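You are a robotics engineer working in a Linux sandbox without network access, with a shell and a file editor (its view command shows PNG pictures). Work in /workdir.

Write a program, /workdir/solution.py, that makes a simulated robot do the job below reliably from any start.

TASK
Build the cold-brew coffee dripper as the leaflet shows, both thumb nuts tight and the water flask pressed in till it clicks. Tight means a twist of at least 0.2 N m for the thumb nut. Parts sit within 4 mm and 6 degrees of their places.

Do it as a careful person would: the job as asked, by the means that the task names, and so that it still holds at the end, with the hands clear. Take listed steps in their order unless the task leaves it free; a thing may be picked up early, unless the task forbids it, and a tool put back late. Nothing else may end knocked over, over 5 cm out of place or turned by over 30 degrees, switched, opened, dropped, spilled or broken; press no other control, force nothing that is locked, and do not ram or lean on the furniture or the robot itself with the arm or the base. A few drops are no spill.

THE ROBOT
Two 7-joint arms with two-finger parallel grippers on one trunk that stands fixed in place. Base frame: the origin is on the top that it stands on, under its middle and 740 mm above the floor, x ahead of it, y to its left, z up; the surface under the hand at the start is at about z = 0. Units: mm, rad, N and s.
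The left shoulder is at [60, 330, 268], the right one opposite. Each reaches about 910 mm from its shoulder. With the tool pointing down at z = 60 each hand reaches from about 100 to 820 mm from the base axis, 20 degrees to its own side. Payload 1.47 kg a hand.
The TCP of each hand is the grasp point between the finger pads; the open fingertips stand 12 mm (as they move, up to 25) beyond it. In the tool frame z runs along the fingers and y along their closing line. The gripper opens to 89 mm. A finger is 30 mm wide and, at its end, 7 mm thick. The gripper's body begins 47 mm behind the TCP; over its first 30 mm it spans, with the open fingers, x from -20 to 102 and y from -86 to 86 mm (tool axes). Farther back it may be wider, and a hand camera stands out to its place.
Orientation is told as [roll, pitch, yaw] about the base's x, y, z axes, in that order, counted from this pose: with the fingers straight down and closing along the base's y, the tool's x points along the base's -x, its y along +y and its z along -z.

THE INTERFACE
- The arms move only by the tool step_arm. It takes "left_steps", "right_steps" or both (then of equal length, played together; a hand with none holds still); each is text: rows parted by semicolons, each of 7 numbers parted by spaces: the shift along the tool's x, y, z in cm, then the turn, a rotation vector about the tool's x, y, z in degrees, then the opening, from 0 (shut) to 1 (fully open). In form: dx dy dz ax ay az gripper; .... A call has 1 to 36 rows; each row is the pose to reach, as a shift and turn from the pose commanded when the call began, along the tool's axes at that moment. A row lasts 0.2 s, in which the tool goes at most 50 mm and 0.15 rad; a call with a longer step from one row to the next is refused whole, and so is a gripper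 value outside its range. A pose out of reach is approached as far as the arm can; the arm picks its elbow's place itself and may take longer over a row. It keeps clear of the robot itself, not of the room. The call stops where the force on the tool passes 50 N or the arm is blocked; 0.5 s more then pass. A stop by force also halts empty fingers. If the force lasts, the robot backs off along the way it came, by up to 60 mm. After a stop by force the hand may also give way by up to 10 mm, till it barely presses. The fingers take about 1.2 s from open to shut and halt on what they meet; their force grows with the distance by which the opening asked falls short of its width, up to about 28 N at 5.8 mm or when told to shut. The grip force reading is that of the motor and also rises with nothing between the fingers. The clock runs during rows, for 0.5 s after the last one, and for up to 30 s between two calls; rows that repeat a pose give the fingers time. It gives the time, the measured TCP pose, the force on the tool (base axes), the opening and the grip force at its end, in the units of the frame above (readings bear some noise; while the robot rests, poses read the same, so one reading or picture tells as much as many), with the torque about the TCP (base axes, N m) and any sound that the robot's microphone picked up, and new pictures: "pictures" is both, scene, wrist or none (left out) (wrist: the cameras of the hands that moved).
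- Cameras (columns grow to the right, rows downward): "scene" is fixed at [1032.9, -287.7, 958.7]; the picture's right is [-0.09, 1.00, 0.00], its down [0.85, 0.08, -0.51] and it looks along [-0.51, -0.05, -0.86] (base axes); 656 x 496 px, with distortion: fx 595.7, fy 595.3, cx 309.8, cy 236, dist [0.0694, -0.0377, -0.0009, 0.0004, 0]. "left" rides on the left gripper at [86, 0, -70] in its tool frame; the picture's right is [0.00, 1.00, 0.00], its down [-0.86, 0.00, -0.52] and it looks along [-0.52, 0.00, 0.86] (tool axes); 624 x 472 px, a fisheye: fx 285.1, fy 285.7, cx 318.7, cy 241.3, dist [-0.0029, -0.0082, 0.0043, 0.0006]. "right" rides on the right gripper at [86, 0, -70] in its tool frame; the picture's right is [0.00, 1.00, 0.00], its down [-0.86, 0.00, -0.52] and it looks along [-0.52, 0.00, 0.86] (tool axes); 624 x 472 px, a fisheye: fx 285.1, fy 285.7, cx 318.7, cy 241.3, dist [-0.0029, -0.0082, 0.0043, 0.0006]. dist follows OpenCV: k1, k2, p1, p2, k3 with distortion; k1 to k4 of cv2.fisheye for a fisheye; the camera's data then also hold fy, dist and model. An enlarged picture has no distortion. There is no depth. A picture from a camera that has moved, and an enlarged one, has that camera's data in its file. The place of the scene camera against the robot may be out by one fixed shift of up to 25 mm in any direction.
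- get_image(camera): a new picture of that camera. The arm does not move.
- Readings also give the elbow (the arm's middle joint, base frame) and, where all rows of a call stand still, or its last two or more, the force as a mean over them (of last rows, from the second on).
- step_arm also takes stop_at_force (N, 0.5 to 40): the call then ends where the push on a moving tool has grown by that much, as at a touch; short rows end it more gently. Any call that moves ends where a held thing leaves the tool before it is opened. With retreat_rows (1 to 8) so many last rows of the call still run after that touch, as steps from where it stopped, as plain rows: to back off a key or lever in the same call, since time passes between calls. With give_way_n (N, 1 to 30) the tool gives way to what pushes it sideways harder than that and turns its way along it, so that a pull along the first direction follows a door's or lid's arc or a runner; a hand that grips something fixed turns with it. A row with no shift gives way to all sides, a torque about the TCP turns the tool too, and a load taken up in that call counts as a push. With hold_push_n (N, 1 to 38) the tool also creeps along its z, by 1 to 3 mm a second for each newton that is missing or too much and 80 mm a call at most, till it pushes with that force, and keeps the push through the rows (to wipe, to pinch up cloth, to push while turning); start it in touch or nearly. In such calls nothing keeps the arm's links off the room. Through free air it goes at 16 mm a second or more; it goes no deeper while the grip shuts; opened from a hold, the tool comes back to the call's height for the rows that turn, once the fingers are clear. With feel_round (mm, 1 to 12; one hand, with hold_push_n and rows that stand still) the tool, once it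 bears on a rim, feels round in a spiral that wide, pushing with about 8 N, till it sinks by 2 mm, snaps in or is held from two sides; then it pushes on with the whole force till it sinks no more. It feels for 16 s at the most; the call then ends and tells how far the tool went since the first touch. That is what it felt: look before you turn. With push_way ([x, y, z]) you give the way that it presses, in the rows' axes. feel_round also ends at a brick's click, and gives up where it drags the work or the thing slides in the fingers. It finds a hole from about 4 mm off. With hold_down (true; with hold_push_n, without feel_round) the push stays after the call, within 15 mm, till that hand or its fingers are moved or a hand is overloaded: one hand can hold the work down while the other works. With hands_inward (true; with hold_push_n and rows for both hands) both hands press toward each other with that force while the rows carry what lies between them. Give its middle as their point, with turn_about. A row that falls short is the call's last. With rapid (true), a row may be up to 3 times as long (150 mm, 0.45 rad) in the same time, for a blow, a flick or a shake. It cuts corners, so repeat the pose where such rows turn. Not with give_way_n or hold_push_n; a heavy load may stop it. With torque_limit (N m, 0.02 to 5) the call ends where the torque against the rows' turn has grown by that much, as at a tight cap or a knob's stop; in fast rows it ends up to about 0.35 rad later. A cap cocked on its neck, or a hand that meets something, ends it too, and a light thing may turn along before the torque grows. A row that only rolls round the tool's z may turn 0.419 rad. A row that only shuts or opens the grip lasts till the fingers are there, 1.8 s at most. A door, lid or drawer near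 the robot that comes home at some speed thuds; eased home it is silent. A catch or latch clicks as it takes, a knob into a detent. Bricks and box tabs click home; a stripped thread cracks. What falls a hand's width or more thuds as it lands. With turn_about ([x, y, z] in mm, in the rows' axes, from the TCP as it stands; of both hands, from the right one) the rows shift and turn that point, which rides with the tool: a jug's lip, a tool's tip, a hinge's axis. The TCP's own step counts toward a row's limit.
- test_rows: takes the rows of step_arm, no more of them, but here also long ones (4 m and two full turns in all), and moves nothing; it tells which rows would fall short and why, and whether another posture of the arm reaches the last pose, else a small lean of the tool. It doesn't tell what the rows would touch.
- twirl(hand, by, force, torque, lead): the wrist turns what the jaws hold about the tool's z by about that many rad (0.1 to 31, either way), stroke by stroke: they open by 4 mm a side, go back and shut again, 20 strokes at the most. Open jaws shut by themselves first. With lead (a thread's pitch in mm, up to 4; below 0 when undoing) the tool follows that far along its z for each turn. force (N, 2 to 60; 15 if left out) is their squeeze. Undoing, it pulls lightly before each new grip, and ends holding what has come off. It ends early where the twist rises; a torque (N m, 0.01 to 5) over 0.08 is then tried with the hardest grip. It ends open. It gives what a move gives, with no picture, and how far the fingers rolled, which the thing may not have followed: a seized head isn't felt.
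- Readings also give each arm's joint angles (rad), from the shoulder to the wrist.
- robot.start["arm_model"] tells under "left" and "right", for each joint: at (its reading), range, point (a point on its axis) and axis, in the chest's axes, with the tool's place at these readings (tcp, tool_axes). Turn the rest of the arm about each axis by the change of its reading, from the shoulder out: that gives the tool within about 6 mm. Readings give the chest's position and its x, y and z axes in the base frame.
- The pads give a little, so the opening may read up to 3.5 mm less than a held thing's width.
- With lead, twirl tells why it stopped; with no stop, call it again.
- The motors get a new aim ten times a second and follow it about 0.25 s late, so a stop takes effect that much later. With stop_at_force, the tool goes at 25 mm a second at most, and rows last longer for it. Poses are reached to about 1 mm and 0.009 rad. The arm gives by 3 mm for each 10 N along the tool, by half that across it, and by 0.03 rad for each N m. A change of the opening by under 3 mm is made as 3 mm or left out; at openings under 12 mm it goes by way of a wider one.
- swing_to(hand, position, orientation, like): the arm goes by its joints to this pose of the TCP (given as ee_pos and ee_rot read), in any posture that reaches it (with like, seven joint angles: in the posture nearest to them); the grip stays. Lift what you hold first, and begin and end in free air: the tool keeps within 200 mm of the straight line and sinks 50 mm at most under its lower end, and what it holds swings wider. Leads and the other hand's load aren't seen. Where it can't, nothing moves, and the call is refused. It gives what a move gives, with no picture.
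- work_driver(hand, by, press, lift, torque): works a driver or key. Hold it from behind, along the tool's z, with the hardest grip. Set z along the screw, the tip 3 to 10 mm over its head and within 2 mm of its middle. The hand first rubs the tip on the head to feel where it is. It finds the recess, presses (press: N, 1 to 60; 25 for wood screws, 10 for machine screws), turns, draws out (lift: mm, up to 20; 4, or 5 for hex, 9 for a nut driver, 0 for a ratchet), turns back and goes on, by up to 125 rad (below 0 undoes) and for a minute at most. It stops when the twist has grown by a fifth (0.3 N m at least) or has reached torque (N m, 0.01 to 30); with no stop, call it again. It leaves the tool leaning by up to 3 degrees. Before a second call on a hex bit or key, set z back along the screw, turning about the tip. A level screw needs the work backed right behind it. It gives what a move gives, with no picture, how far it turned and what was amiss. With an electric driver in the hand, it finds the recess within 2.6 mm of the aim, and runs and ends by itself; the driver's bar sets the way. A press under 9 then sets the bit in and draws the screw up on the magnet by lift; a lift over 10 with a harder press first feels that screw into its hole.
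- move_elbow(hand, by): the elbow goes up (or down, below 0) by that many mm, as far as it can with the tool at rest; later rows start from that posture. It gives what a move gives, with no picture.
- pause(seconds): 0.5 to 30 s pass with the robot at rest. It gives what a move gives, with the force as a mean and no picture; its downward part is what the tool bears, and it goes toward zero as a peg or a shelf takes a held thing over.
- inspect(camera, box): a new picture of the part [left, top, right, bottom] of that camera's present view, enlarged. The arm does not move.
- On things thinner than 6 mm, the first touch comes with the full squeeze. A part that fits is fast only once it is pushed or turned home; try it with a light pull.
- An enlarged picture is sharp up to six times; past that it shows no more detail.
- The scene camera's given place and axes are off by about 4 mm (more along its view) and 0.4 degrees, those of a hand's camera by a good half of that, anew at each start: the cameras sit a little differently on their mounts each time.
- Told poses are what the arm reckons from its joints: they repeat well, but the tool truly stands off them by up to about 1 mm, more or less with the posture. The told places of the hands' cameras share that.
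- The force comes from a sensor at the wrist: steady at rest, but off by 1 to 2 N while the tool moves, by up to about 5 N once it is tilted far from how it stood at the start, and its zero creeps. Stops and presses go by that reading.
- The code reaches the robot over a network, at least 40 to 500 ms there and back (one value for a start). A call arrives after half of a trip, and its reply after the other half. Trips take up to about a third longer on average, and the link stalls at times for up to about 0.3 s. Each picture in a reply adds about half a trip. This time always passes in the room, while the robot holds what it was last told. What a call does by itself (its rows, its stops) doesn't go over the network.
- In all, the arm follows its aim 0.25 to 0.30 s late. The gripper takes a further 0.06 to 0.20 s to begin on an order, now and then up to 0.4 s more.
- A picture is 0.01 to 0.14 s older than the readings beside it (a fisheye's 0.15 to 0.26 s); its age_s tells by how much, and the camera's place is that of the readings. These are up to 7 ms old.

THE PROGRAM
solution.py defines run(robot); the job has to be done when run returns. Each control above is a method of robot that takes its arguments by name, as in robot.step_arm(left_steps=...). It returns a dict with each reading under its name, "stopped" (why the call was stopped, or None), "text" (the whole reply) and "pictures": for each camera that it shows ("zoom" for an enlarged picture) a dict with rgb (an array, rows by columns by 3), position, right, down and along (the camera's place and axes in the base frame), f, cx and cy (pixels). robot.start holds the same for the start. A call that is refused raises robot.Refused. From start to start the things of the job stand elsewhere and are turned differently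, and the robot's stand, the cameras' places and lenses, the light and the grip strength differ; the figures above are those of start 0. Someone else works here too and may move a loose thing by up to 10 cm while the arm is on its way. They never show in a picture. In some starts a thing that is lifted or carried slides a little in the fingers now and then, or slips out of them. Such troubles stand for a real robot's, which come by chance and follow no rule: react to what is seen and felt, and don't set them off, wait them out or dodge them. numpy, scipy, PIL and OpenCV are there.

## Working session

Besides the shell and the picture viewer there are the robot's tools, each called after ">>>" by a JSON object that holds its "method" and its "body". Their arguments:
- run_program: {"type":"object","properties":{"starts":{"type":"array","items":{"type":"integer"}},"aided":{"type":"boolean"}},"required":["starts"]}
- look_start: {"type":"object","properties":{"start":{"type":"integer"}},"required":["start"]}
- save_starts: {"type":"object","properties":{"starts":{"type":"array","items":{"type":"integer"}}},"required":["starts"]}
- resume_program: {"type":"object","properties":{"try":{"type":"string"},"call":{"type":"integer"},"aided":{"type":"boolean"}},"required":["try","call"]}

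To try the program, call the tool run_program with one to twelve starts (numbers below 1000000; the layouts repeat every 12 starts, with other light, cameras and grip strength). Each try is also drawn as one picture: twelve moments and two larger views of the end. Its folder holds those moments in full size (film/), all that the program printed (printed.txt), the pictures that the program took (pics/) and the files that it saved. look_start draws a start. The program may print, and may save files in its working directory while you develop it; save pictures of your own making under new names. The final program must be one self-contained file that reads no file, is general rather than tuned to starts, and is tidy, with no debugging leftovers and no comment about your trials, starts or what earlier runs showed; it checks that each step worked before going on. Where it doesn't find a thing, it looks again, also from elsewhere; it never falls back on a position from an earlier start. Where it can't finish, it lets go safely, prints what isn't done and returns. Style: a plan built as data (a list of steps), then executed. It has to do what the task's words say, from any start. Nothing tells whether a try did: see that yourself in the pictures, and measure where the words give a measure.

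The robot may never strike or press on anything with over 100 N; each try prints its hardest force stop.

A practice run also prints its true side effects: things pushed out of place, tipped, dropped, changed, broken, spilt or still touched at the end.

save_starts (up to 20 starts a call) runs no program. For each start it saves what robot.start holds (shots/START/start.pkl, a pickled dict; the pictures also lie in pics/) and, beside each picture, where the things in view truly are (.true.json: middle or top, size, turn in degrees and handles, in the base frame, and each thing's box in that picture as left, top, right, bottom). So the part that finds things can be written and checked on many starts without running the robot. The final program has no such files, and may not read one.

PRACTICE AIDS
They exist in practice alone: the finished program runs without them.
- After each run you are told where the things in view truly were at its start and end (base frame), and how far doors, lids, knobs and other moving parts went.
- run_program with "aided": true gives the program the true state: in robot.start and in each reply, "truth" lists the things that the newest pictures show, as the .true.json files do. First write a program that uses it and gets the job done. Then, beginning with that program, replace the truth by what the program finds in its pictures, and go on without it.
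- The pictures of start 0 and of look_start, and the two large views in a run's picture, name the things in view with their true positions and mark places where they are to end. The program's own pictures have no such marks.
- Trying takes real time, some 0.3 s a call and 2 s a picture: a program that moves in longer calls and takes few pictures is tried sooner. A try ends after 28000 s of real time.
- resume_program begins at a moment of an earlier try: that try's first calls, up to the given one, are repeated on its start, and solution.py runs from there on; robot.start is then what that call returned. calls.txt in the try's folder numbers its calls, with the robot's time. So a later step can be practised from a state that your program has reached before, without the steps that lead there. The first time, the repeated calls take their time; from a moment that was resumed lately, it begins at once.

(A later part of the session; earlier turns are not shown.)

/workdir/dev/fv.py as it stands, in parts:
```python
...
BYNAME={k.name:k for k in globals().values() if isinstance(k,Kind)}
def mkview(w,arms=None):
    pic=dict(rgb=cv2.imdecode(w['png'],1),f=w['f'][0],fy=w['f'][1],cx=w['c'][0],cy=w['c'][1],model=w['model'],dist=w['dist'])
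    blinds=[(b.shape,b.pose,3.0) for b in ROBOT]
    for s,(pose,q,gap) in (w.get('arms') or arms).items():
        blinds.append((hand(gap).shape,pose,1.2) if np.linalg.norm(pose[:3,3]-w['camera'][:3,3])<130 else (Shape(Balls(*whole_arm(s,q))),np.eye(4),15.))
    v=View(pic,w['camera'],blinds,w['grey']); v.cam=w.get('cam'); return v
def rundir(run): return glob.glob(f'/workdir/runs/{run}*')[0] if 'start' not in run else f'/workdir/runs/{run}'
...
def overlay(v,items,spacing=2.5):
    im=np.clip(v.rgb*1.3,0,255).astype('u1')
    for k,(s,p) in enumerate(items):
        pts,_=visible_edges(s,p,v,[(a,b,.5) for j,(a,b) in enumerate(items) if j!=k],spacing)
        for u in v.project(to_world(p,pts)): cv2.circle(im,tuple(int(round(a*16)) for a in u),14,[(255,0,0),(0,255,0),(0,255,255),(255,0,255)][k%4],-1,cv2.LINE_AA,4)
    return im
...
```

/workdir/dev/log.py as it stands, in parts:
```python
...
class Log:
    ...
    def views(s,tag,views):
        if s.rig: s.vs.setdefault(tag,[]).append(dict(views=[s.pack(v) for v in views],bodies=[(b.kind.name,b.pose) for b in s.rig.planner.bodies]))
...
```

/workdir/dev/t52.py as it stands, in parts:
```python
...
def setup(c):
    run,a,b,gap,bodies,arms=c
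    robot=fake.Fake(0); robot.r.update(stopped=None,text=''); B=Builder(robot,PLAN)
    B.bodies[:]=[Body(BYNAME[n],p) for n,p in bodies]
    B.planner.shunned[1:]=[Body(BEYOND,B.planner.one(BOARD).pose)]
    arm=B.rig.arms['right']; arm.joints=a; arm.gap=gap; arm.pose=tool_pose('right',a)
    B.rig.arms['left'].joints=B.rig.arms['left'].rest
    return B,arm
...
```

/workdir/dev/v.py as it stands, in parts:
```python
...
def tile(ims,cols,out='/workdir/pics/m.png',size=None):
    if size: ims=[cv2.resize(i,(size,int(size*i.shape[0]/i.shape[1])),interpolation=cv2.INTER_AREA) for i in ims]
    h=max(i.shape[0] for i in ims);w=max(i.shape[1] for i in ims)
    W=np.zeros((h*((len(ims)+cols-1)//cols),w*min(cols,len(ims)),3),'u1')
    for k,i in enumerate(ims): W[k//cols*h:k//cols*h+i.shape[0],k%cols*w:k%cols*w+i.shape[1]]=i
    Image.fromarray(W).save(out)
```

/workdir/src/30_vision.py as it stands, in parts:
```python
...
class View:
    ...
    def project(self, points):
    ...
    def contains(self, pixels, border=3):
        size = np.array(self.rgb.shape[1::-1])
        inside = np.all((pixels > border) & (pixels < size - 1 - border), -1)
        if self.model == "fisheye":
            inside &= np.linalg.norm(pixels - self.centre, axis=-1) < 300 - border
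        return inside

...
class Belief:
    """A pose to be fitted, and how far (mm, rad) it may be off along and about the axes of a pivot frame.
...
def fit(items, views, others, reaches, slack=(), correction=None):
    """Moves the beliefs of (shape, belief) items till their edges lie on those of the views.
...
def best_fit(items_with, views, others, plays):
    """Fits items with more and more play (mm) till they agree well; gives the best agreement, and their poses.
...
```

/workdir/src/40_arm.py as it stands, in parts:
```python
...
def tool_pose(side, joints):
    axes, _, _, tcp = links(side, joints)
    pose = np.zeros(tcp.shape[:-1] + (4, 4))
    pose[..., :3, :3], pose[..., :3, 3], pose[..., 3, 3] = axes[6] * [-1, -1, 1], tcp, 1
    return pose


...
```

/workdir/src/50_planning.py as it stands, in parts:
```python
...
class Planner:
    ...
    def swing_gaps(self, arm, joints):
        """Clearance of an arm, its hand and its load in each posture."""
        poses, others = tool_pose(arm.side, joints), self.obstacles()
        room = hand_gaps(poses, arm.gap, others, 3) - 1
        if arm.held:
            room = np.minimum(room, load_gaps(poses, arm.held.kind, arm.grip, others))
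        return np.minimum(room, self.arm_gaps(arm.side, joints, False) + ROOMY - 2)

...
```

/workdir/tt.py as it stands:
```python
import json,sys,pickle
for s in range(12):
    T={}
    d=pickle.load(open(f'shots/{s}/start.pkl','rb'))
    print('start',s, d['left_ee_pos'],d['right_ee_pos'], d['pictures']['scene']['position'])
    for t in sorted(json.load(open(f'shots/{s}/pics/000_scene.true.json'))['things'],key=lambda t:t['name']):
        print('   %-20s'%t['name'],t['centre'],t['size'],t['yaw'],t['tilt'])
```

View /workdir/pics/m.png

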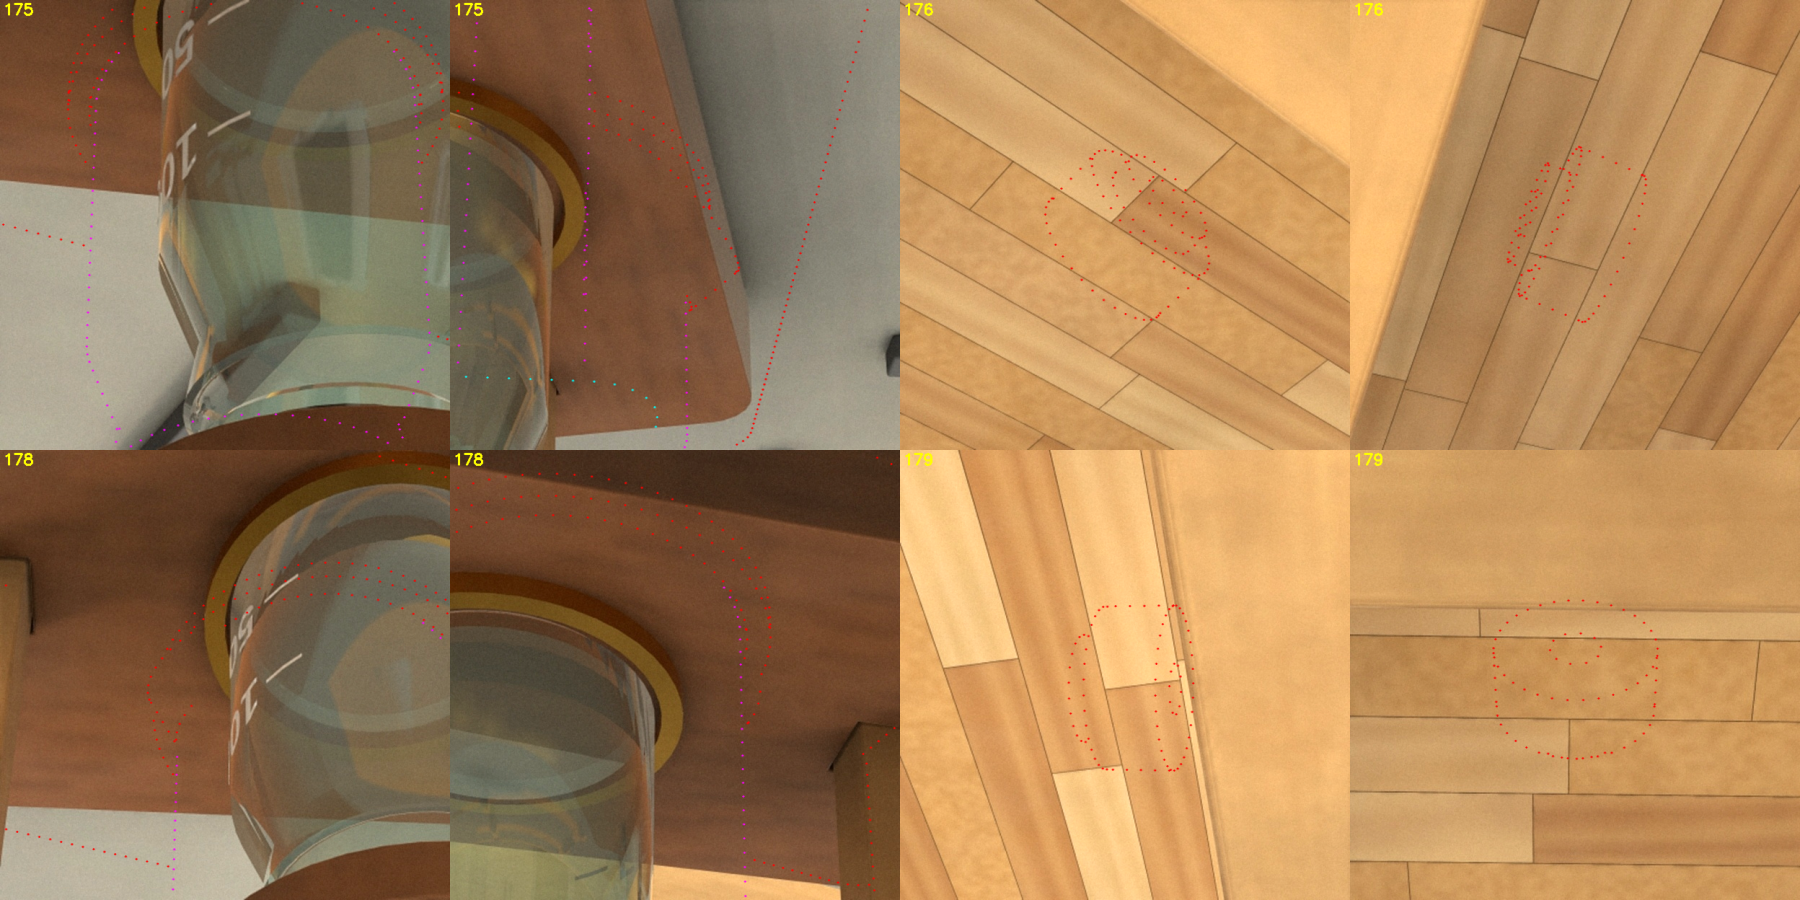

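```bash
cd /workdir/dev; cat > t61.py <<'E'
from fv import *
import unittest.mock as _m
G=best_fit.__globals__; G["LOG"]=_m.MagicMock()
run='033_start128'
V=L(rundir(run)+'/views.pkl')['tour']
print(len(V))
seen=set()
for k,t in enumerate(V[:22]):
    B=t['bodies']
    items=[(BYNAME[n].shape,p) for n,p in B if n in('plinth','wide shelf','narrow shelf')]
    out=[]
    for w in t['views']:
        key=(w['png'].tobytes()[-3000:])
        if key in seen: continue
        seen.add(key)
        v=mkview(w)
        px=v.project(np.array([[354,-269,150.]]))
        d=np.linalg.norm(v.eye-[354,-269,150])
        if not v.contains(px,60)[0] or d>420: out.append('  - '); continue
        ag=fit([(s,Belief(p,.3,.002)) for s,p in items],[v],[],(1.5,1.2))
        out.append('%.2f'%ag)
    print(k,len(t['views']),' '.join(out),flush=True)
E
timeout 550 python3 t61.py; grep -n "SETBACK\|^gather" ../runs/033_start128/log.txt | sed -n 13,45p | cut -c1-150
```

```text
76
0 12   -    -    -    -    -  0.67 0.72   -    -  0.79 0.80   - 
1 24   -    -  0.65   -    -  0.73 0.74   -    -  0.81 0.72   - 
2 4   -  0.59   -    - 
3 16   -    -    -    -    -  0.56 0.54   -    -  0.52 0.54   - 
4 28   -    -  0.55   -    -  0.45 0.49   -    -  0.52 0.36   - 
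5 40   -    -    -    -    -  0.41 0.46   -    -  0.60   -    - 
6 4   -  0.64   -    - 
7 16   -    -    -    -    -  0.59 0.59   -    -  0.46 0.51   - 
8 28   -    -  0.63   -    -  0.48 0.47   -    -  0.44 0.53   - 
9 39   -    -    -    -    -  0.52 0.54   -  0.35 0.45   - 
10 4   -  0.65   -    - 
11 16   -    -    -    -    -  0.60 0.60   -    -  0.44 0.50   - 
12 28   -    -  0.63   -    -  0.46 0.48   -    -  0.47 0.50   - 
13 40   -    -    -    -    -  0.56 0.54   -    -  0.52   -    - 
14 4   -  0.66   -    - 
15 16   -    -    -    -    -  0.64 0.63   -    -  0.46 0.50   - 
16 28   -    -  0.61   -    -  0.45 0.46   -    -  0.45 0.52   - 
17 39   -    -    -    -    -  0.60 0.54   -  0.37 0.47   - 
18 4   -  0.64   -    - 
19 16   -    -    -    -    -  0.59 0.60   -    -  0.48 0.49   - 
20 28   -    -  0.62   -    -  0.47 0.49   -    -  0.43 0.49   - 
21 40   -    -    -    -    -  0.52 0.55   -    -  0.51   -    - 
110:gather carafe ((0.74), ([ 204., -377.,   38.])) ((-0.88), ([ 189., -301.,   23.]))
432:SETBACK the thumb nut slipped out of the fingers 
441:gather thumb nut ((-0.29), ([ 382., -155.,  270.])) ((-0.43), ([ 367., -199.,  296.])) ((-0.45), ([654., -54., 175.])) ((-0.67), ([ 651., -132.,  
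458:gather thumb nut ((0.51), ([455., 265.,  12.])) ((0.18), ([281., 283.,  20.])) ((-0.29), ([454., 256.,  33.])) ((-0.53), ([507., 205.,  40.])) ((-
485:gather thumb nut ((0.05), ([563., -47.,  22.])) ((-0.02), ([309., 290.,   7.])) ((-0.15), ([234., 133.,  54.])) ((-0.16), ([451., 252.,  29.])) ((
504:gather thumb nut ((0.43), ([283., 246.,  18.])) ((0.36), ([ 371., -252.,   57.])) ((0.26), ([253., 227.,   9.])) ((0.22), ([  37., -376.,   21.]))
553:SETBACK can't find the thumb nut 
559:gather thumb nut ((-0.22), ([ 389., -145.,  268.])) ((-0.36), ([ 370., -201.,  292.])) ((-0.61), ([ 639., -166.,  257.])) ((-0.71), ([ 648., -139.
575:gather thumb nut ((0.42), ([263., 282.,  11.])) ((-0.15), ([ 378., -264.,   48.])) ((-0.17), ([451., 238.,  30.])) ((-0.4), ([476., 243.,  38.])) 
604:gather thumb nut ((0.38), ([506., 209.,  19.])) ((0.02), ([279., 253.,   7.])) ((-0.0), ([445., 263.,  24.])) ((-0.15), ([ 378., -264.,   48.])) (
634:gather thumb nut ((0.39), ([ 372., -248.,   55.])) ((0.38), ([270., 235.,  19.])) ((0.21), ([563., -49.,  16.])) ((0.21), ([ 335., -289.,   54.]))
661:SETBACK can't find the thumb nut 
667:gather thumb nut ((-0.38), ([ 370., -202.,  291.])) ((-0.46), ([653., -54., 175.])) ((-0.51), ([ 367., -178.,  288.])) ((-0.69), ([ 647., -145.,  
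683:gather thumb nut ((0.43), ([473., 255.,   9.])) ((0.37), ([ 223., -471.,   62.])) ((0.05), ([480., 250.,  23.])) ((-0.37), ([498., 219.,  37.])) (
719:gather thumb nut ((0.17), ([278., 246.,  10.])) ((-0.03), ([445., 263.,  25.])) ((-0.19), ([522., 200.,  34.])) ((-0.26), ([333., 285.,   5.])) ((
744:gather thumb nut ((0.61), ([ 368., -250.,   56.])) ((0.47), ([281., 255.,  16.])) ((0.42), ([554., -55.,  16.])) ((0.27), ([ 179., -551.,   17.]))
768:SETBACK can't find the thumb nut 
774:gather thumb nut ((-0.19), ([ 385., -146.,  265.])) ((-0.47), ([652., -51., 176.])) ((-0.55), ([ 391., -184.,  300.])) ((-0.67), ([ 647., -139.,  
790:gather thumb nut ((0.29), ([ -59., -270.,   14.])) ((0.23), ([453., 247.,  18.])) ((-0.37), ([479., 238.,  39.])) ((-0.41), ([ 378., -266.,   46.]
810:gather thumb nut ((0.4), ([499., 212.,  20.])) ((0.31), ([311., 294.,  10.])) ((0.02), ([460., 262.,  24.])) ((-0.28), ([283., 188.,  33.])) ((-0.
844:gather thumb nut ((0.55), ([ 332., -284.,   57.])) ((0.5), ([324., 292.,  12.])) ((0.39), ([261., 244.,  12.])) ((0.23), ([258., 223.,   9.])) ((0
879:SETBACK can't find the thumb nut 
885:gather thumb nut ((-0.2), ([ 386., -145.,  267.])) ((-0.41), ([ 366., -200.,  296.])) ((-0.6), ([ 640., -169.,  258.])) ((-0.7), ([ 648., -139.,  
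902:gather thumb nut ((0.48), ([257., 260.,  12.])) ((0.4), ([476., 265.,  10.])) ((0.09), ([ -52., -240.,   18.])) ((0.03), ([ 376., -255.,   52.])) 
937:gather thumb nut ((0.52), ([260., 237.,  11.])) ((0.16), ([490., 209.,  23.])) ((0.13), ([457., 256.,  20.])) ((0.03), ([ 376., -255.,   52.])) ((
964:gather thumb nut ((0.51), ([269., 230.,  13.])) ((0.36), ([ 333., -284.,   54.])) ((0.3), ([  54., -383.,   18.])) ((0.16), ([ 374., -286.,   52.]
996:SETBACK can't find the thumb nut 
1002:gather thumb nut ((-0.33), ([ 381., -156.,  272.])) ((-0.39), ([ 369., -202.,  292.])) ((-0.61), ([ 638., -169.,  257.])) ((-0.69), ([ 649., -134
1018:gather thumb nut ((0.17), ([464., 236.,  22.])) ((-0.2), ([482., 240.,  31.])) ((-0.3), ([271., 290.,   4.])) ((-0.39), ([ 248., -418.,   33.])) 
1038:gather thumb nut ((0.46), ([ 368., -248.,   57.])) ((0.06), ([494., 207.,  25.])) ((-0.26), ([456., 259.,  28.])) ((-0.5), ([263., 157.,  49.])) 
1065:gather thumb nut ((0.48), ([304., 278.,  13.])) ((0.46), ([ 368., -248.,   57.])) ((0.45), ([554., -56.,  15.])) ((0.25), ([ 367., -284.,   52.])
1095:SETBACK can't find the thumb nut 
1101:gather thumb nut ((-0.22), ([ 387., -141.,  263.])) ((-0.41), ([ 370., -201.,  291.])) ((-0.7), ([ 648., -137.,  240.]))
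```

```bash
cd /workdir/dev; cat > t62.py <<'E'
from fv import *
run='033_start128'
V=L(rundir(run)+'/views.pkl')['tour']
ims=[]
for k,j in ((3,13),(7,13),(11,13),(15,13),(19,13),(23,13),(27,13),(31,13)):
    t=V[k]; B=t['bodies']
    items=[(BYNAME[n].shape,p) for n,p in B if n in('plinth','wide shelf','narrow shelf')]
    v=mkview(t['views'][j]); im=overlay(v,items,6)
    c=v.project(np.array([[354,-269,150.]]))[0].astype(int); c=np.clip(c,[150,150],[474,322])
    im=im[c[1]-150:c[1]+150,c[0]-150:c[0]+150].copy(); cv2.putText(im,str(k),(4,20),0,.7,(255,255,0),2); ims.append(cv2.resize(im,(450,450)))
tile(ims,4,size=450)
E
python3 t62.py
```

```text
(no output)
```

View /workdir/pics/m.png

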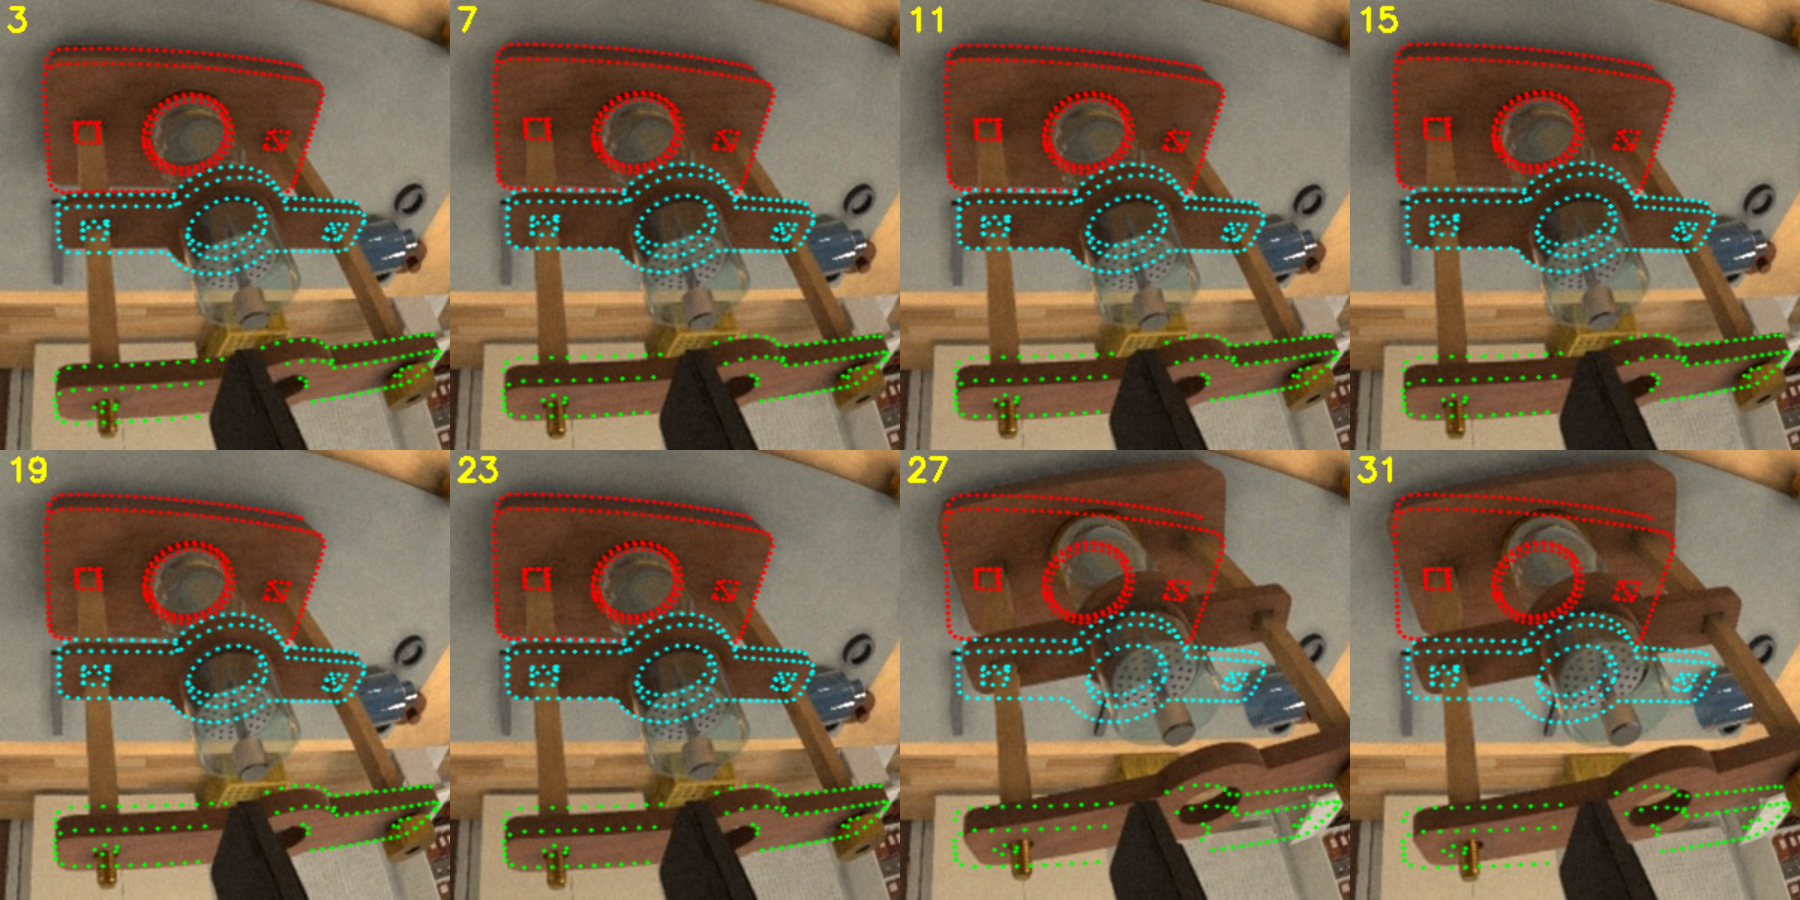

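```bash
cd /workdir/dev; sed -n 1012,1072p ../runs/033_start128/log.txt | cut -c1-110; cat > t63.py <<'E'
from fv import *
run='033_start128'
V=L(rundir(run)+'/views.pkl')['tour']
t=V[25]; B=t['bodies']
items=[(BYNAME[n].shape,p) for n,p in B if n in('plinth','wide shelf','narrow shelf')]
ims=[]
for j,w in enumerate(t['views']):
    if j<13: continue
    v=mkview(w); px=v.project(np.array([[354,-269,150.]]))
    if not v.contains(px,10)[0]: continue
    im=overlay(v,items,8)
    c=px[0].astype(int); c=np.clip(c,[150,150],[474,322])
    im=im[c[1]-150:c[1]+150,c[0]-150:c[0]+150].copy(); cv2.putText(im,f"{j} {w['arms']['right'][0][:3,3].round()}",(4,20),0,.6,(255,255,0),2); ims.append(cv2.resize(im,(300,300)))
tile(ims,6,size=300)
E
python3 t63.py
```

```text
   [1482] t3281 swing_to r {} -> [384.2, -367.3, 280.3] F[0.1, 0.4, 1.3] g88.9  
   [1485] t3284 swing_to r {} -> [378.1, -264.7, 329.5] F[0.1, 0.3, 1.4] g88.9  
   [1486] t3285 swing_to r {} -> [333.7, -174.0, 311.9] F[0.4, 0.4, 1.6] g88.9  
   [1487] t3286 swing_to r {} -> [319.6, -178.2, 252.2] F[0.5, 0.3, 1.5] g88.9  
   [1490] t3289 swing_to r {} -> [334.0, -173.5, 312.1] F[0.3, 0.4, 1.1] g88.9  
   [1491] t3295 swing_to r {} -> [135.5, -78.5, 239.8] F[0.3, 0.3, 1.2] g88.9  
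gather thumb nut ((0.17), ([464., 236.,  22.])) ((-0.2), ([482., 240.,  31.])) ((-0.3), ([271., 290.,   4.])) 
   [1494] t3312 swing_to r {} -> [706.7, -297.1, 245.8] F[0.3, 0.2, 1.0] g88.9  
   [1497] t3316 swing_to r {} -> [552.7, -142.8, 246.5] F[0.2, 0.2, 1.3] g88.9  
   [1500] t3319 swing_to r {} -> [395.5, 13.3, 245.1] F[0.2, 0.3, 1.3] g88.9  
   [1503] t3322 swing_to r {} -> [280.3, 128.2, 253.3] F[0.0, -0.1, 1.5] g88.9  
   [1506] t3326 swing_to r {} -> [585.2, -179.8, 257.2] F[0.0, 0.3, 1.3] g88.9  
   [1507] t3328 swing_to r {} -> [552.5, -622.4, 245.3] F[0.5, 0.1, 1.3] g88.9  
   [1510] t3333 swing_to r {} -> [397.1, -467.2, 245.9] F[0.5, 0.4, 1.4] g88.9  
   [1513] t3336 swing_to r {} -> [336.4, -378.5, 316.3] F[0.5, 0.5, 1.4] g88.9  
   [1514] t3338 swing_to r {} -> [241.0, -312.2, 245.8] F[0.4, 0.1, 1.4] g88.9  
   [1517] t3340 swing_to r {} -> [259.5, -316.2, 283.0] F[0.4, 0.3, 0.8] g88.9  
   [1518] t3343 swing_to r {} -> [156.4, -116.6, 324.4] F[0.4, 0.4, 1.1] g88.9  
   [1519] t3345 swing_to r {} -> [128.0, -137.5, 236.7] F[0.2, 0.4, 1.4] g88.9  
   [1522] t3348 swing_to r {} -> [390.0, -197.6, 300.8] F[0.2, 0.3, 1.2] g88.9  
   [1523] t3350 swing_to r {} -> [513.5, -459.8, 223.1] F[0.2, 0.2, 1.6] g88.9  
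   [1526] t3354 swing_to r {} -> [472.9, -400.0, 345.5] F[0.3, 0.9, 1.4] g88.9  
   [1527] t3356 swing_to r {} -> [398.1, -349.4, 287.7] F[0.1, 0.5, 1.4] g88.9  
   [1530] t3361 swing_to r {} -> [295.9, -203.0, 378.9] F[-0.1, 0.5, 1.1] g88.9  
   [1531] t3364 swing_to r {} -> [202.4, -150.0, 222.4] F[0.3, 0.8, 1.2] g88.9  
   [1534] t3367 swing_to r {} -> [116.0, -71.2, 235.5] F[0.5, 0.4, 1.0] g88.9  
gather thumb nut ((0.46), ([ 368., -248.,   57.])) ((0.06), ([494., 207.,  25.])) ((-0.26), ([456., 259.,  28.
   [1537] t3391 swing_to r {} -> [316.0, -421.4, 452.1] F[0.3, 0.6, 1.0] g88.9  
POSTURE [-0.67 -1.13 -0.34  2.65  0.93  1.32  0.84] [ 0.04 -1.52 -0.62  2.72  0.21  0.9   1.43]
   [1538] t3392 swing_to r {} -> [322.8, -372.6, 226.6] F[0.4, 0.2, 1.5] g88.9  
   [1541] t3395 swing_to r {} -> [339.0, -384.0, 281.3] F[0.0, 0.6, 1.3] g88.9  
   [1542] t3399 swing_to r {} -> [270.3, -130.5, 352.1] F[0.2, 0.4, 1.3] g88.9  
   [1543] t3401 swing_to r {} -> [266.6, -163.8, 227.1] F[0.4, 0.6, 1.5] g88.9  
  fit#172 examine thumb nut | 0.42 p3 [2.3 2.2 0.1] [25.2 -9.1  2.2]
   alikes [0.41 0.34 0.65]
   [1546] t3406 swing_to r {} -> [529.8, -79.7, 327.6] F[0.4, 0.6, 1.5] g88.9  
   [1547] t3408 swing_to r {} -> [806.5, -348.3, 248.4] F[0.4, -0.1, 1.3] g88.9  
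   [1550] t3411 swing_to r {} -> [642.9, -177.3, 253.1] F[0.8, 0.3, 1.6] g88.9  
   [1553] t3415 swing_to r {} -> [444.6, 20.5, 252.8] F[0.9, 0.4, 1.6] g88.9  
   [1556] t3418 swing_to r {} -> [245.8, 218.5, 253.6] F[0.6, 0.6, 1.5] g88.9  
   [1559] t3422 swing_to r {} -> [619.4, -152.4, 246.7] F[0.9, 0.1, 1.3] g88.9  
   [1560] t3424 swing_to r {} -> [543.5, -672.5, 253.5] F[0.1, -0.1, 1.4] g88.9  
   [1563] t3428 swing_to r {} -> [346.6, -471.6, 252.9] F[0.6, 0.3, 1.5] g88.9  
   [1566] t3432 swing_to r {} -> [163.8, -261.4, 299.2] F[0.1, 0.4, 1.2] g88.9  
   [1569] t3439 swing_to r {} -> [-14.9, -142.1, 346.0] F[0.8, 0.7, 1.7] g88.9  
   [1570] t3440 swing_to r {} -> [-31.7, -125.0, 249.0] F[0.6, 0.4, 1.5] g88.9  
   [1573] t3448 swing_to r {} -> [-23.2, -133.2, 297.9] F[0.5, 0.3, 1.3] g88.9  
   [1574] t3451 swing_to r {} -> [273.6, -290.7, 867.1] F[0.8, -0.3, 1.4] g88.9  
   [1575] t3454 swing_to r {} -> [385.6, -46.1, 730.2] F[0.5, 0.1, 1.1] g88.9  
   [1576] t3457 swing_to r {} -> [660.3, -541.3, 251.1] F[0.1, 0.4, 1.4] g88.9  
   [1579] t3461 swing_to r {} -> [533.5, -369.8, 246.8] F[0.5, 0.2, 1.3] g88.9  
   [1582] t3467 swing_to r {} -> [335.1, -84.2, 246.8] F[0.9, 0.3, 1.4] g88.9  
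   [1585] t3470 swing_to r {} -> [118.6, 70.5, 252.7] F[0.8, 0.0, 1.5] g88.9  
gather thumb nut ((0.48), ([304., 278.,  13.])) ((0.46), ([ 368., -248.,   57.])) ((0.45), ([554., -56.,  15.]
   [1588] t3497 swing_to r {} -> [330.6, 238.5, 164.1] F[0.5, 0.1, 1.6] g88.9  
   [1591] t3504 swing_to r {} -> [316.8, 280.2, 126.5] F[0.5, -0.2, 1.3] g88.9  
  fit#173 examine thumb nut | 0.37 p3 [ 2.1  3.  -5.2] [-3.3  3.5  1.2]
   alikes [0.01 0.26 0.26]
  fit#174 examine thumb nut | 0.42 p3 [ 2.  -0.1 -4.4] [-0.  0.  0.]
   [1594] t3511 swing_to r {} -> [454.1, -214.5, 605.1] F[0.5, 0.0, 1.3] g88.9  
   [1595] t3514 swing_to r {} -> [322.3, -372.3, 226.4] F[0.2, 0.0, 1.3] g88.9  
```

View /workdir/pics/m.png

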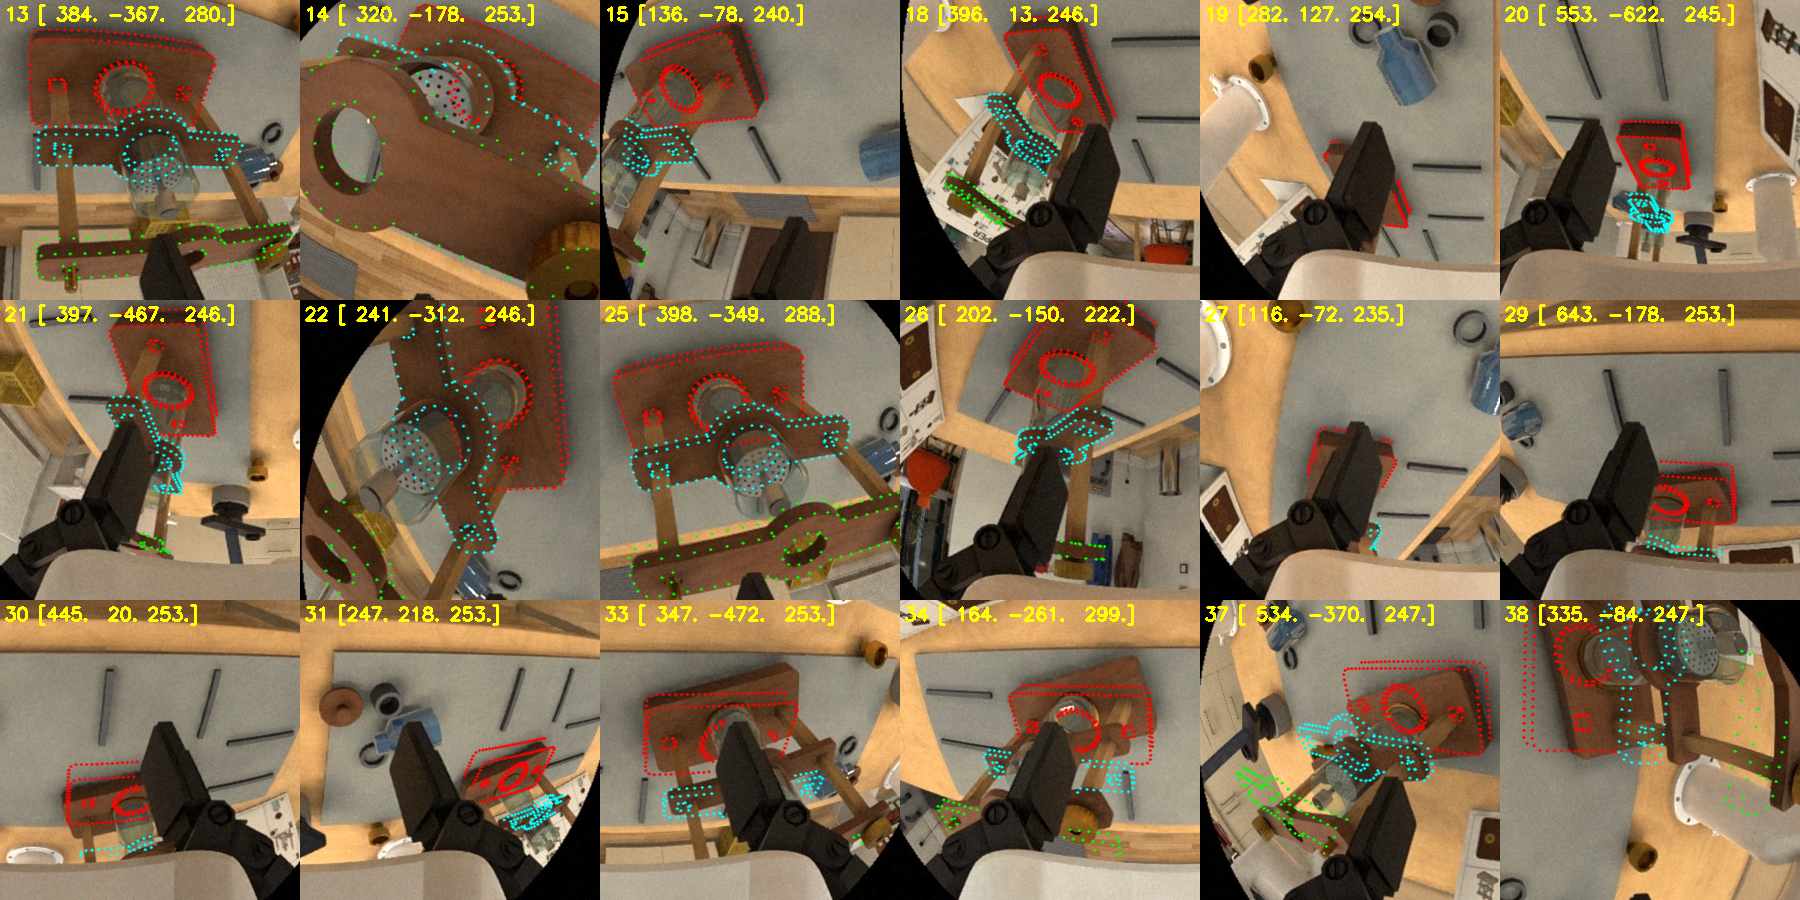

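```bash
cd /workdir; cat runs/033_start128/printed.txt | cut -c1-200 | tail -40; python3 tt.py | grep -A22 -i "^8\|layout 8\|start 8" | head -40; sed -n 418,442p runs/033_start128/log.txt | cut -c1-200
```

```text
set in the second nut: the thumb nut slipped out of the fingers
set in the second nut: can't find the thumb nut
set in the second nut: can't find the thumb nut
set in the second nut: can't find the thumb nut
set in the second nut: can't find the thumb nut
set in the second nut: can't find the thumb nut
set in the second nut: can't find the thumb nut
set in the second nut: can't find the thumb nut
set in the second nut: the right arm was stopped (stopped (right hand): the force on the tool passed its limit at 68 N (the readings are from after the stop); the commanded pose is now the measured on
set in the second nut: can't find the thumb nut
set in the second nut: can't find the thumb nut
set in the second nut: can't find the thumb nut
set in the second nut: the thumb nut can't be gripped where it seems to be
set in the second nut: can't find the thumb nut
set in the second nut: can't find the thumb nut
set in the second nut: can't find the thumb nut
set in the second nut: can't find the thumb nut
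set in the second nut: the right arm was stopped (stopped (right hand): the force on the tool passed its limit at 66 N (the readings are from after the stop); the commanded pose is now the measured on
set in the second nut: can't find the thumb nut
set in the second nut: can't find the thumb nut
Not done: set in the second nut; tighten the second nut; make sure that the first nut is still tight; set in the valve; set in the flask; press the flask in; set in the lid
start 8 [462.3, -27.0, 271.4] [317.3, -456.8, 370.1] [1266.2 -278.7  683.9]
   drip sieve           [130.0, 48.0, 27.0] [46.0, 46.0, 40.0] 14.0 27
   drip valve           [83.0, -175.0, 23.0] [42.0, 42.0, 46.0] 176.0 0
   dripper leaflet      [368.0, -650.0, 133.0] [420.0, 193.0, 265.0] 144.0 0
   dripper parts board  [396.0, -226.0, 20.0] [740.0, 340.0, 39.0] 135.0 0
   dripper plinth       [354.0, -269.0, 30.0] [210.0, 110.0, 38.0] 135.0 0
   flask lid            [212.0, 96.0, 26.0] [58.0, 58.0, 30.0] 147.0 0
   grounds glass        [234.0, -169.0, 46.0] [55.0, 55.0, 70.0] 165.0 0
   narrow shelf         [587.0, -474.0, 24.0] [190.0, 54.0, 10.0] -135.0 0
   small carafe         [178.0, -286.0, 45.0] [58.0, 58.0, 79.0] -22.0 15
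   stepped post         [438.0, -184.0, 27.0] [16.0, 16.0, 246.0] 53.0 90
   stepped post         [484.0, -138.0, 27.0] [16.0, 16.0, 246.0] 53.0 90
   thumb nut            [507.0, -81.0, 11.0] [27.0, 27.0, 16.0] 122.0 22
   thumb nut            [767.0, -332.0, 8.0] [27.0, 27.0, 16.0] 25.0 0
   water flask          [250.0, 9.0, 40.0] [58.0, 58.0, 85.0] -169.0 90
   wide shelf           [509.0, -396.0, 24.0] [190.0, 74.0, 10.0] -135.0 0
start 9 [384.6, -74.8, 354.1] [665.1, -330.2, 215.8] [1164.7 -380.2 1263.8]
   drip sieve           [340.0, 29.0, 31.0] [46.0, 46.0, 40.0] 12.0 0
   drip valve           [255.0, 9.0, 34.0] [42.0, 42.0, 46.0] -139.0 0
   dripper parts board  [396.0, -226.0, 20.0] [740.0, 340.0, 39.0] 135.0 0
   dripper plinth       [354.0, -269.0, 30.0] [210.0, 110.0, 38.0] 135.0 0
   flask lid            [78.0, -183.0, 20.0] [58.0, 58.0, 30.0] -169.0 14
   grounds glass        [157.0, 156.0, 28.0] [55.0, 55.0, 70.0] 46.0 90
   [458] t1110 twirl r {'by': 31, 'force': 15, 'torque': 0.3, 'lead': 1.25} -> [300.6, -214.7, 284.8] F[-0.3, 0.3, 0.4] g41.1 the twist at the wrist rose to the torque asked for ['fingers rolled: 2.40
   [459] t1112 step_arm r {'right_steps': 1} -> [300.6, -214.7, 284.8] F[-0.4, 0.5, 0.4] g53.3  
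   [460] t1115 step_arm r {'right_steps': 6, 'stop_at_force': 8} -> [300.4, -215.9, 344.7] F[-0.5, 0.2, 0.3] g53.3  
  fit#106 track_dripper plinth | 0.85 p1.2 [-0.   0.1  1.2] [-0.1  0.1  1.2]
  fit#107 track thumb nut | 0.90 p1.2 [-1.  -0.7  1.4] [0.  0.1 0. ]
   seated? [-0.08 -0.94  0.25] 0.11
===== set in the second nut
   [463] t1121 swing_to r {} -> [530.2, -58.9, 90.3] F[-0.6, -0.1, 0.6] g53.3  
  fit#108 track thumb nut | 0.89 p1.2 [1.6 1.4 0.8] [-0.1 -0.2  0.2]
   [466] t1124 step_arm r {'right_steps': 3, 'stop_at_force': 6} -> [523.9, -64.9, 67.9] F[-0.4, 0.0, 0.5] g53.3  
  fit#109 track thumb nut | 0.89 p1.2 [ 0.1  0.1 -0. ] [ 0.  -0.1  0.1]
   [469] t1129 step_arm r {'right_steps': 9, 'stop_at_force': 6} -> [515.7, -73.4, 34.8] F[-0.3, 0.1, 0.3] g53.3  
   [470] t1130 step_arm r {'right_steps': 1} -> [515.4, -73.2, 34.5] F[-0.2, 0.1, 0.7] g26.8  
   [471] t1133 step_arm r {'right_steps': 5, 'stop_at_force': 15} -> [515.9, -73.3, 84.8] F[-0.7, 0.0, 0.4] g0.0 stopped in row 5 (right hand): the held thing left the tool 
SETBACK the thumb nut slipped out of the fingers 
===== set in the second nut
   [472] t1135 step_arm r {'right_steps': 1} -> [515.8, -73.4, 84.6] F[-0.8, -0.2, 0.4] g9.9  ['heard: thud, thud, thud']
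   [473] t1138 step_arm r {'right_steps': 6, 'stop_at_force': 20} -> [515.5, -73.8, 144.9] F[-0.6, 0.2, 0.0] g9.9  
   [474] t1140 step_arm r {'right_steps': 1} -> [515.7, -73.7, 144.8] F[-0.6, 0.3, 0.2] g88.9  
   [475] t1142 swing_to r {} -> [565.5, -23.8, 240.5] F[-0.8, -0.3, 0.2] g88.9  
   [478] t1146 swing_to r {} -> [452.2, -24.7, 239.9] F[-0.6, 0.4, 0.1] g88.9  
   [481] t1153 swing_to r {} -> [432.7, -157.5, 280.9] F[-0.9, 0.0, 0.9] g88.9  
   [484] t1158 swing_to r {} -> [566.5, -136.6, 240.2] F[-0.8, 0.1, 0.6] g88.9  
gather thumb nut ((-0.29), ([ 382., -155.,  270.])) ((-0.43), ([ 367., -199.,  296.])) ((-0.45), ([654., -54., 175.])) ((-0.67), ([ 651., -132.,  226.]))
   [487] t1166 swing_to r {} -> [658.7, -361.1, 252.8] F[-0.7, 0.0, 0.4] g88.9  
```

```bash
cd /workdir/dev; cat > t64.py <<'E'
from t52 import *
run='033_start128'
V=L(rundir(run)+'/views.pkl')['tour']
t=V[25]; w=t['views'][27]
a=w['arms']['right'][1]
got=np.array([-0.67,-1.13,-0.34,2.65,0.93,1.32,0.84]); want=np.array([0.04,-1.52,-0.62,2.72,0.21,0.9,1.43])
B,arm=setup((run,a,want,88.9,t['bodies'],w['arms'])); P=B.planner
print(a)
for name,b in (('want',want),('got',got)):
    path=np.linspace(a,b,21)
    print(name,P.swing_gaps(arm,path).round()); print(tool_pose('right',path)[::4,:3,3].round().tolist())
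ims=[mkview(t['views'][j]).rgb for j in (19,27,31,38)]
tile([i.astype('u1') for i in ims],2,size=624)
E
python3 t64.py; cd ..; grep -c POSTURE runs/03[013]_*/log.txt | grep -v ":0"; grep -h -B1 POSTURE runs/03[013]_*/log.txt | grep POSTURE | head -20
```

```text
[ 1.737 -1.185 -0.257  2.922 -0.456  1.072 -1.178]
want [23. 22. 23. 23. 23. 23. 23. 23. 23. 23. 23. 23. 23. 23. 23. 23. 23. 23. 23. 23. 23.]
[[116.0, -71.0, 235.0], [189.0, -90.0, 269.0], [260.0, -137.0, 309.0], [315.0, -213.0, 355.0], [337.0, -314.0, 404.0], [314.0, -423.0, 452.0]]
got [23. 23. 23. 23. 23. 23. 23. 13.  3. -5. -4.  9. 23. 23. 23. 23. 23. 23. 23. 23. 23.]
[[116.0, -71.0, 235.0], [190.0, -113.0, 247.0], [246.0, -163.0, 274.0], [295.0, -226.0, 318.0], [326.0, -313.0, 379.0], [317.0, -419.0, 452.0]]
runs/030_start100/log.txt:1
runs/030_start102/log.txt:1
runs/030_start103/log.txt:1
runs/030_start104/log.txt:1
runs/030_start93/log.txt:1
runs/030_start96/log.txt:1
runs/031_start107/log.txt:1
runs/031_start108/log.txt:1
runs/031_start109/log.txt:1
runs/031_start110/log.txt:3
runs/031_start112/log.txt:1
runs/031_start113/log.txt:2
runs/031_start114/log.txt:2
runs/031_start116/log.txt:1
runs/031_start117/log.txt:1
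runs/031_start118/log.txt:1
runs/033_start119/log.txt:1
runs/033_start121/log.txt:3
runs/033_start124/log.txt:2
runs/033_start126/log.txt:2
runs/033_start128/log.txt:24
runs/033_start129/log.txt:1
POSTURE [ 1.13 -1.52 -0.04  2.85  0.28  1.22 -2.34] [ 1.73 -1.62 -0.27  2.84 -0.31  1.23 -1.8 ]
POSTURE [ 0.65 -0.91 -0.1   2.48 -2.26 -1.09  2.06] [ 1.47 -1.59 -0.21  2.87 -0.01  0.84 -0.05]
POSTURE [ 0.73 -1.26 -0.39  2.68  0.18  0.89 -1.79] [ 1.21 -1.52 -0.58  2.66 -0.48  0.96 -1.26]
POSTURE [-0.68 -0.96  0.34  2.08 -2.59 -1.03  1.03] [-0.16 -1.32  0.31  2.58  0.2   0.89 -1.7 ]
POSTURE [ 1.79 -1.24  0.08  2.36 -0.74  1.8   0.55] [ 0.64 -1.44  0.23  2.44 -0.05  1.37 -0.26]
POSTURE [-2.1  -0.89 -0.14  1.8   1.4   2.7  -1.47] [ 0.36 -1.24 -0.1   1.97 -0.05  1.43 -0.26]
POSTURE [ 0.86 -0.43 -0.22  1.43  2.8  -1.63 -1.3 ] [ 0.16 -0.93  0.03  1.96  0.01  1.56  1.5 ]
POSTURE [-0.4  -0.48  0.15  1.5  -2.77 -1.64  2.48] [ 0.42 -0.98 -0.08  1.99 -0.06  1.59 -0.2 ]
POSTURE [-0.02 -0.01  0.02  2.09  0.28  0.87  2.2 ] [-0.48 -0.    0.48  2.08  0.28  0.87  2.2 ]
POSTURE [ 0.01 -1.    0.3   2.4  -1.95 -1.22 -0.19] [ 1.39 -1.28 -0.06  2.79 -0.19  0.59 -1.99]
POSTURE [ 0.11 -0.81 -0.54  2.09  1.6   1.7  -1.99] [ 1.24 -1.48 -0.49  2.17  0.6   0.72 -1.57]
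POSTURE [ 0.7   0.05  0.12  2.28 -0.55  0.72 -1.63] [ 1.01  0.05 -0.2   2.28 -0.53  0.71 -1.64]
POSTURE [-0.51  0.04  0.09  2.01  0.33  1.01  1.77] [-0.83  0.04  0.41  2.01  0.31  1.01  1.78]
POSTURE [ 0.35 -0.05  0.19  2.56 -0.73  0.64  1.92] [ 0.66 -0.05 -0.12  2.55 -0.75  0.65  1.94]
POSTURE [ 0.03 -1.31  0.05  2.57 -0.44  1.41  0.8 ] [-0.82 -1.46  0.27  2.58  0.23  1.32  0.11]
POSTURE [ 0.66 -0.91 -0.11  2.48 -2.27 -1.08  2.07] [ 1.47 -1.59 -0.21  2.87 -0.01  0.84 -0.05]
POSTURE [ 0.74 -0.02 -0.16  2.34 -0.59  0.58  1.85] [ 1.09 -0.02 -0.51  2.34 -0.59  0.58  1.85]
POSTURE [ 0.58 -1.1   0.07  2.54 -0.71  1.08 -0.95] [-0.3  -1.34  0.45  2.58  0.28  0.89 -1.74]
POSTURE [ 1.75 -1.23  0.09  2.36 -0.73  1.78  0.53] [ 0.64 -1.44  0.24  2.44 -0.04  1.37 -0.26]
POSTURE [-0.43  0.04  0.01  2.    0.33  1.02  1.77] [-0.75  0.04  0.34  2.01  0.31  1.01  1.78]
```

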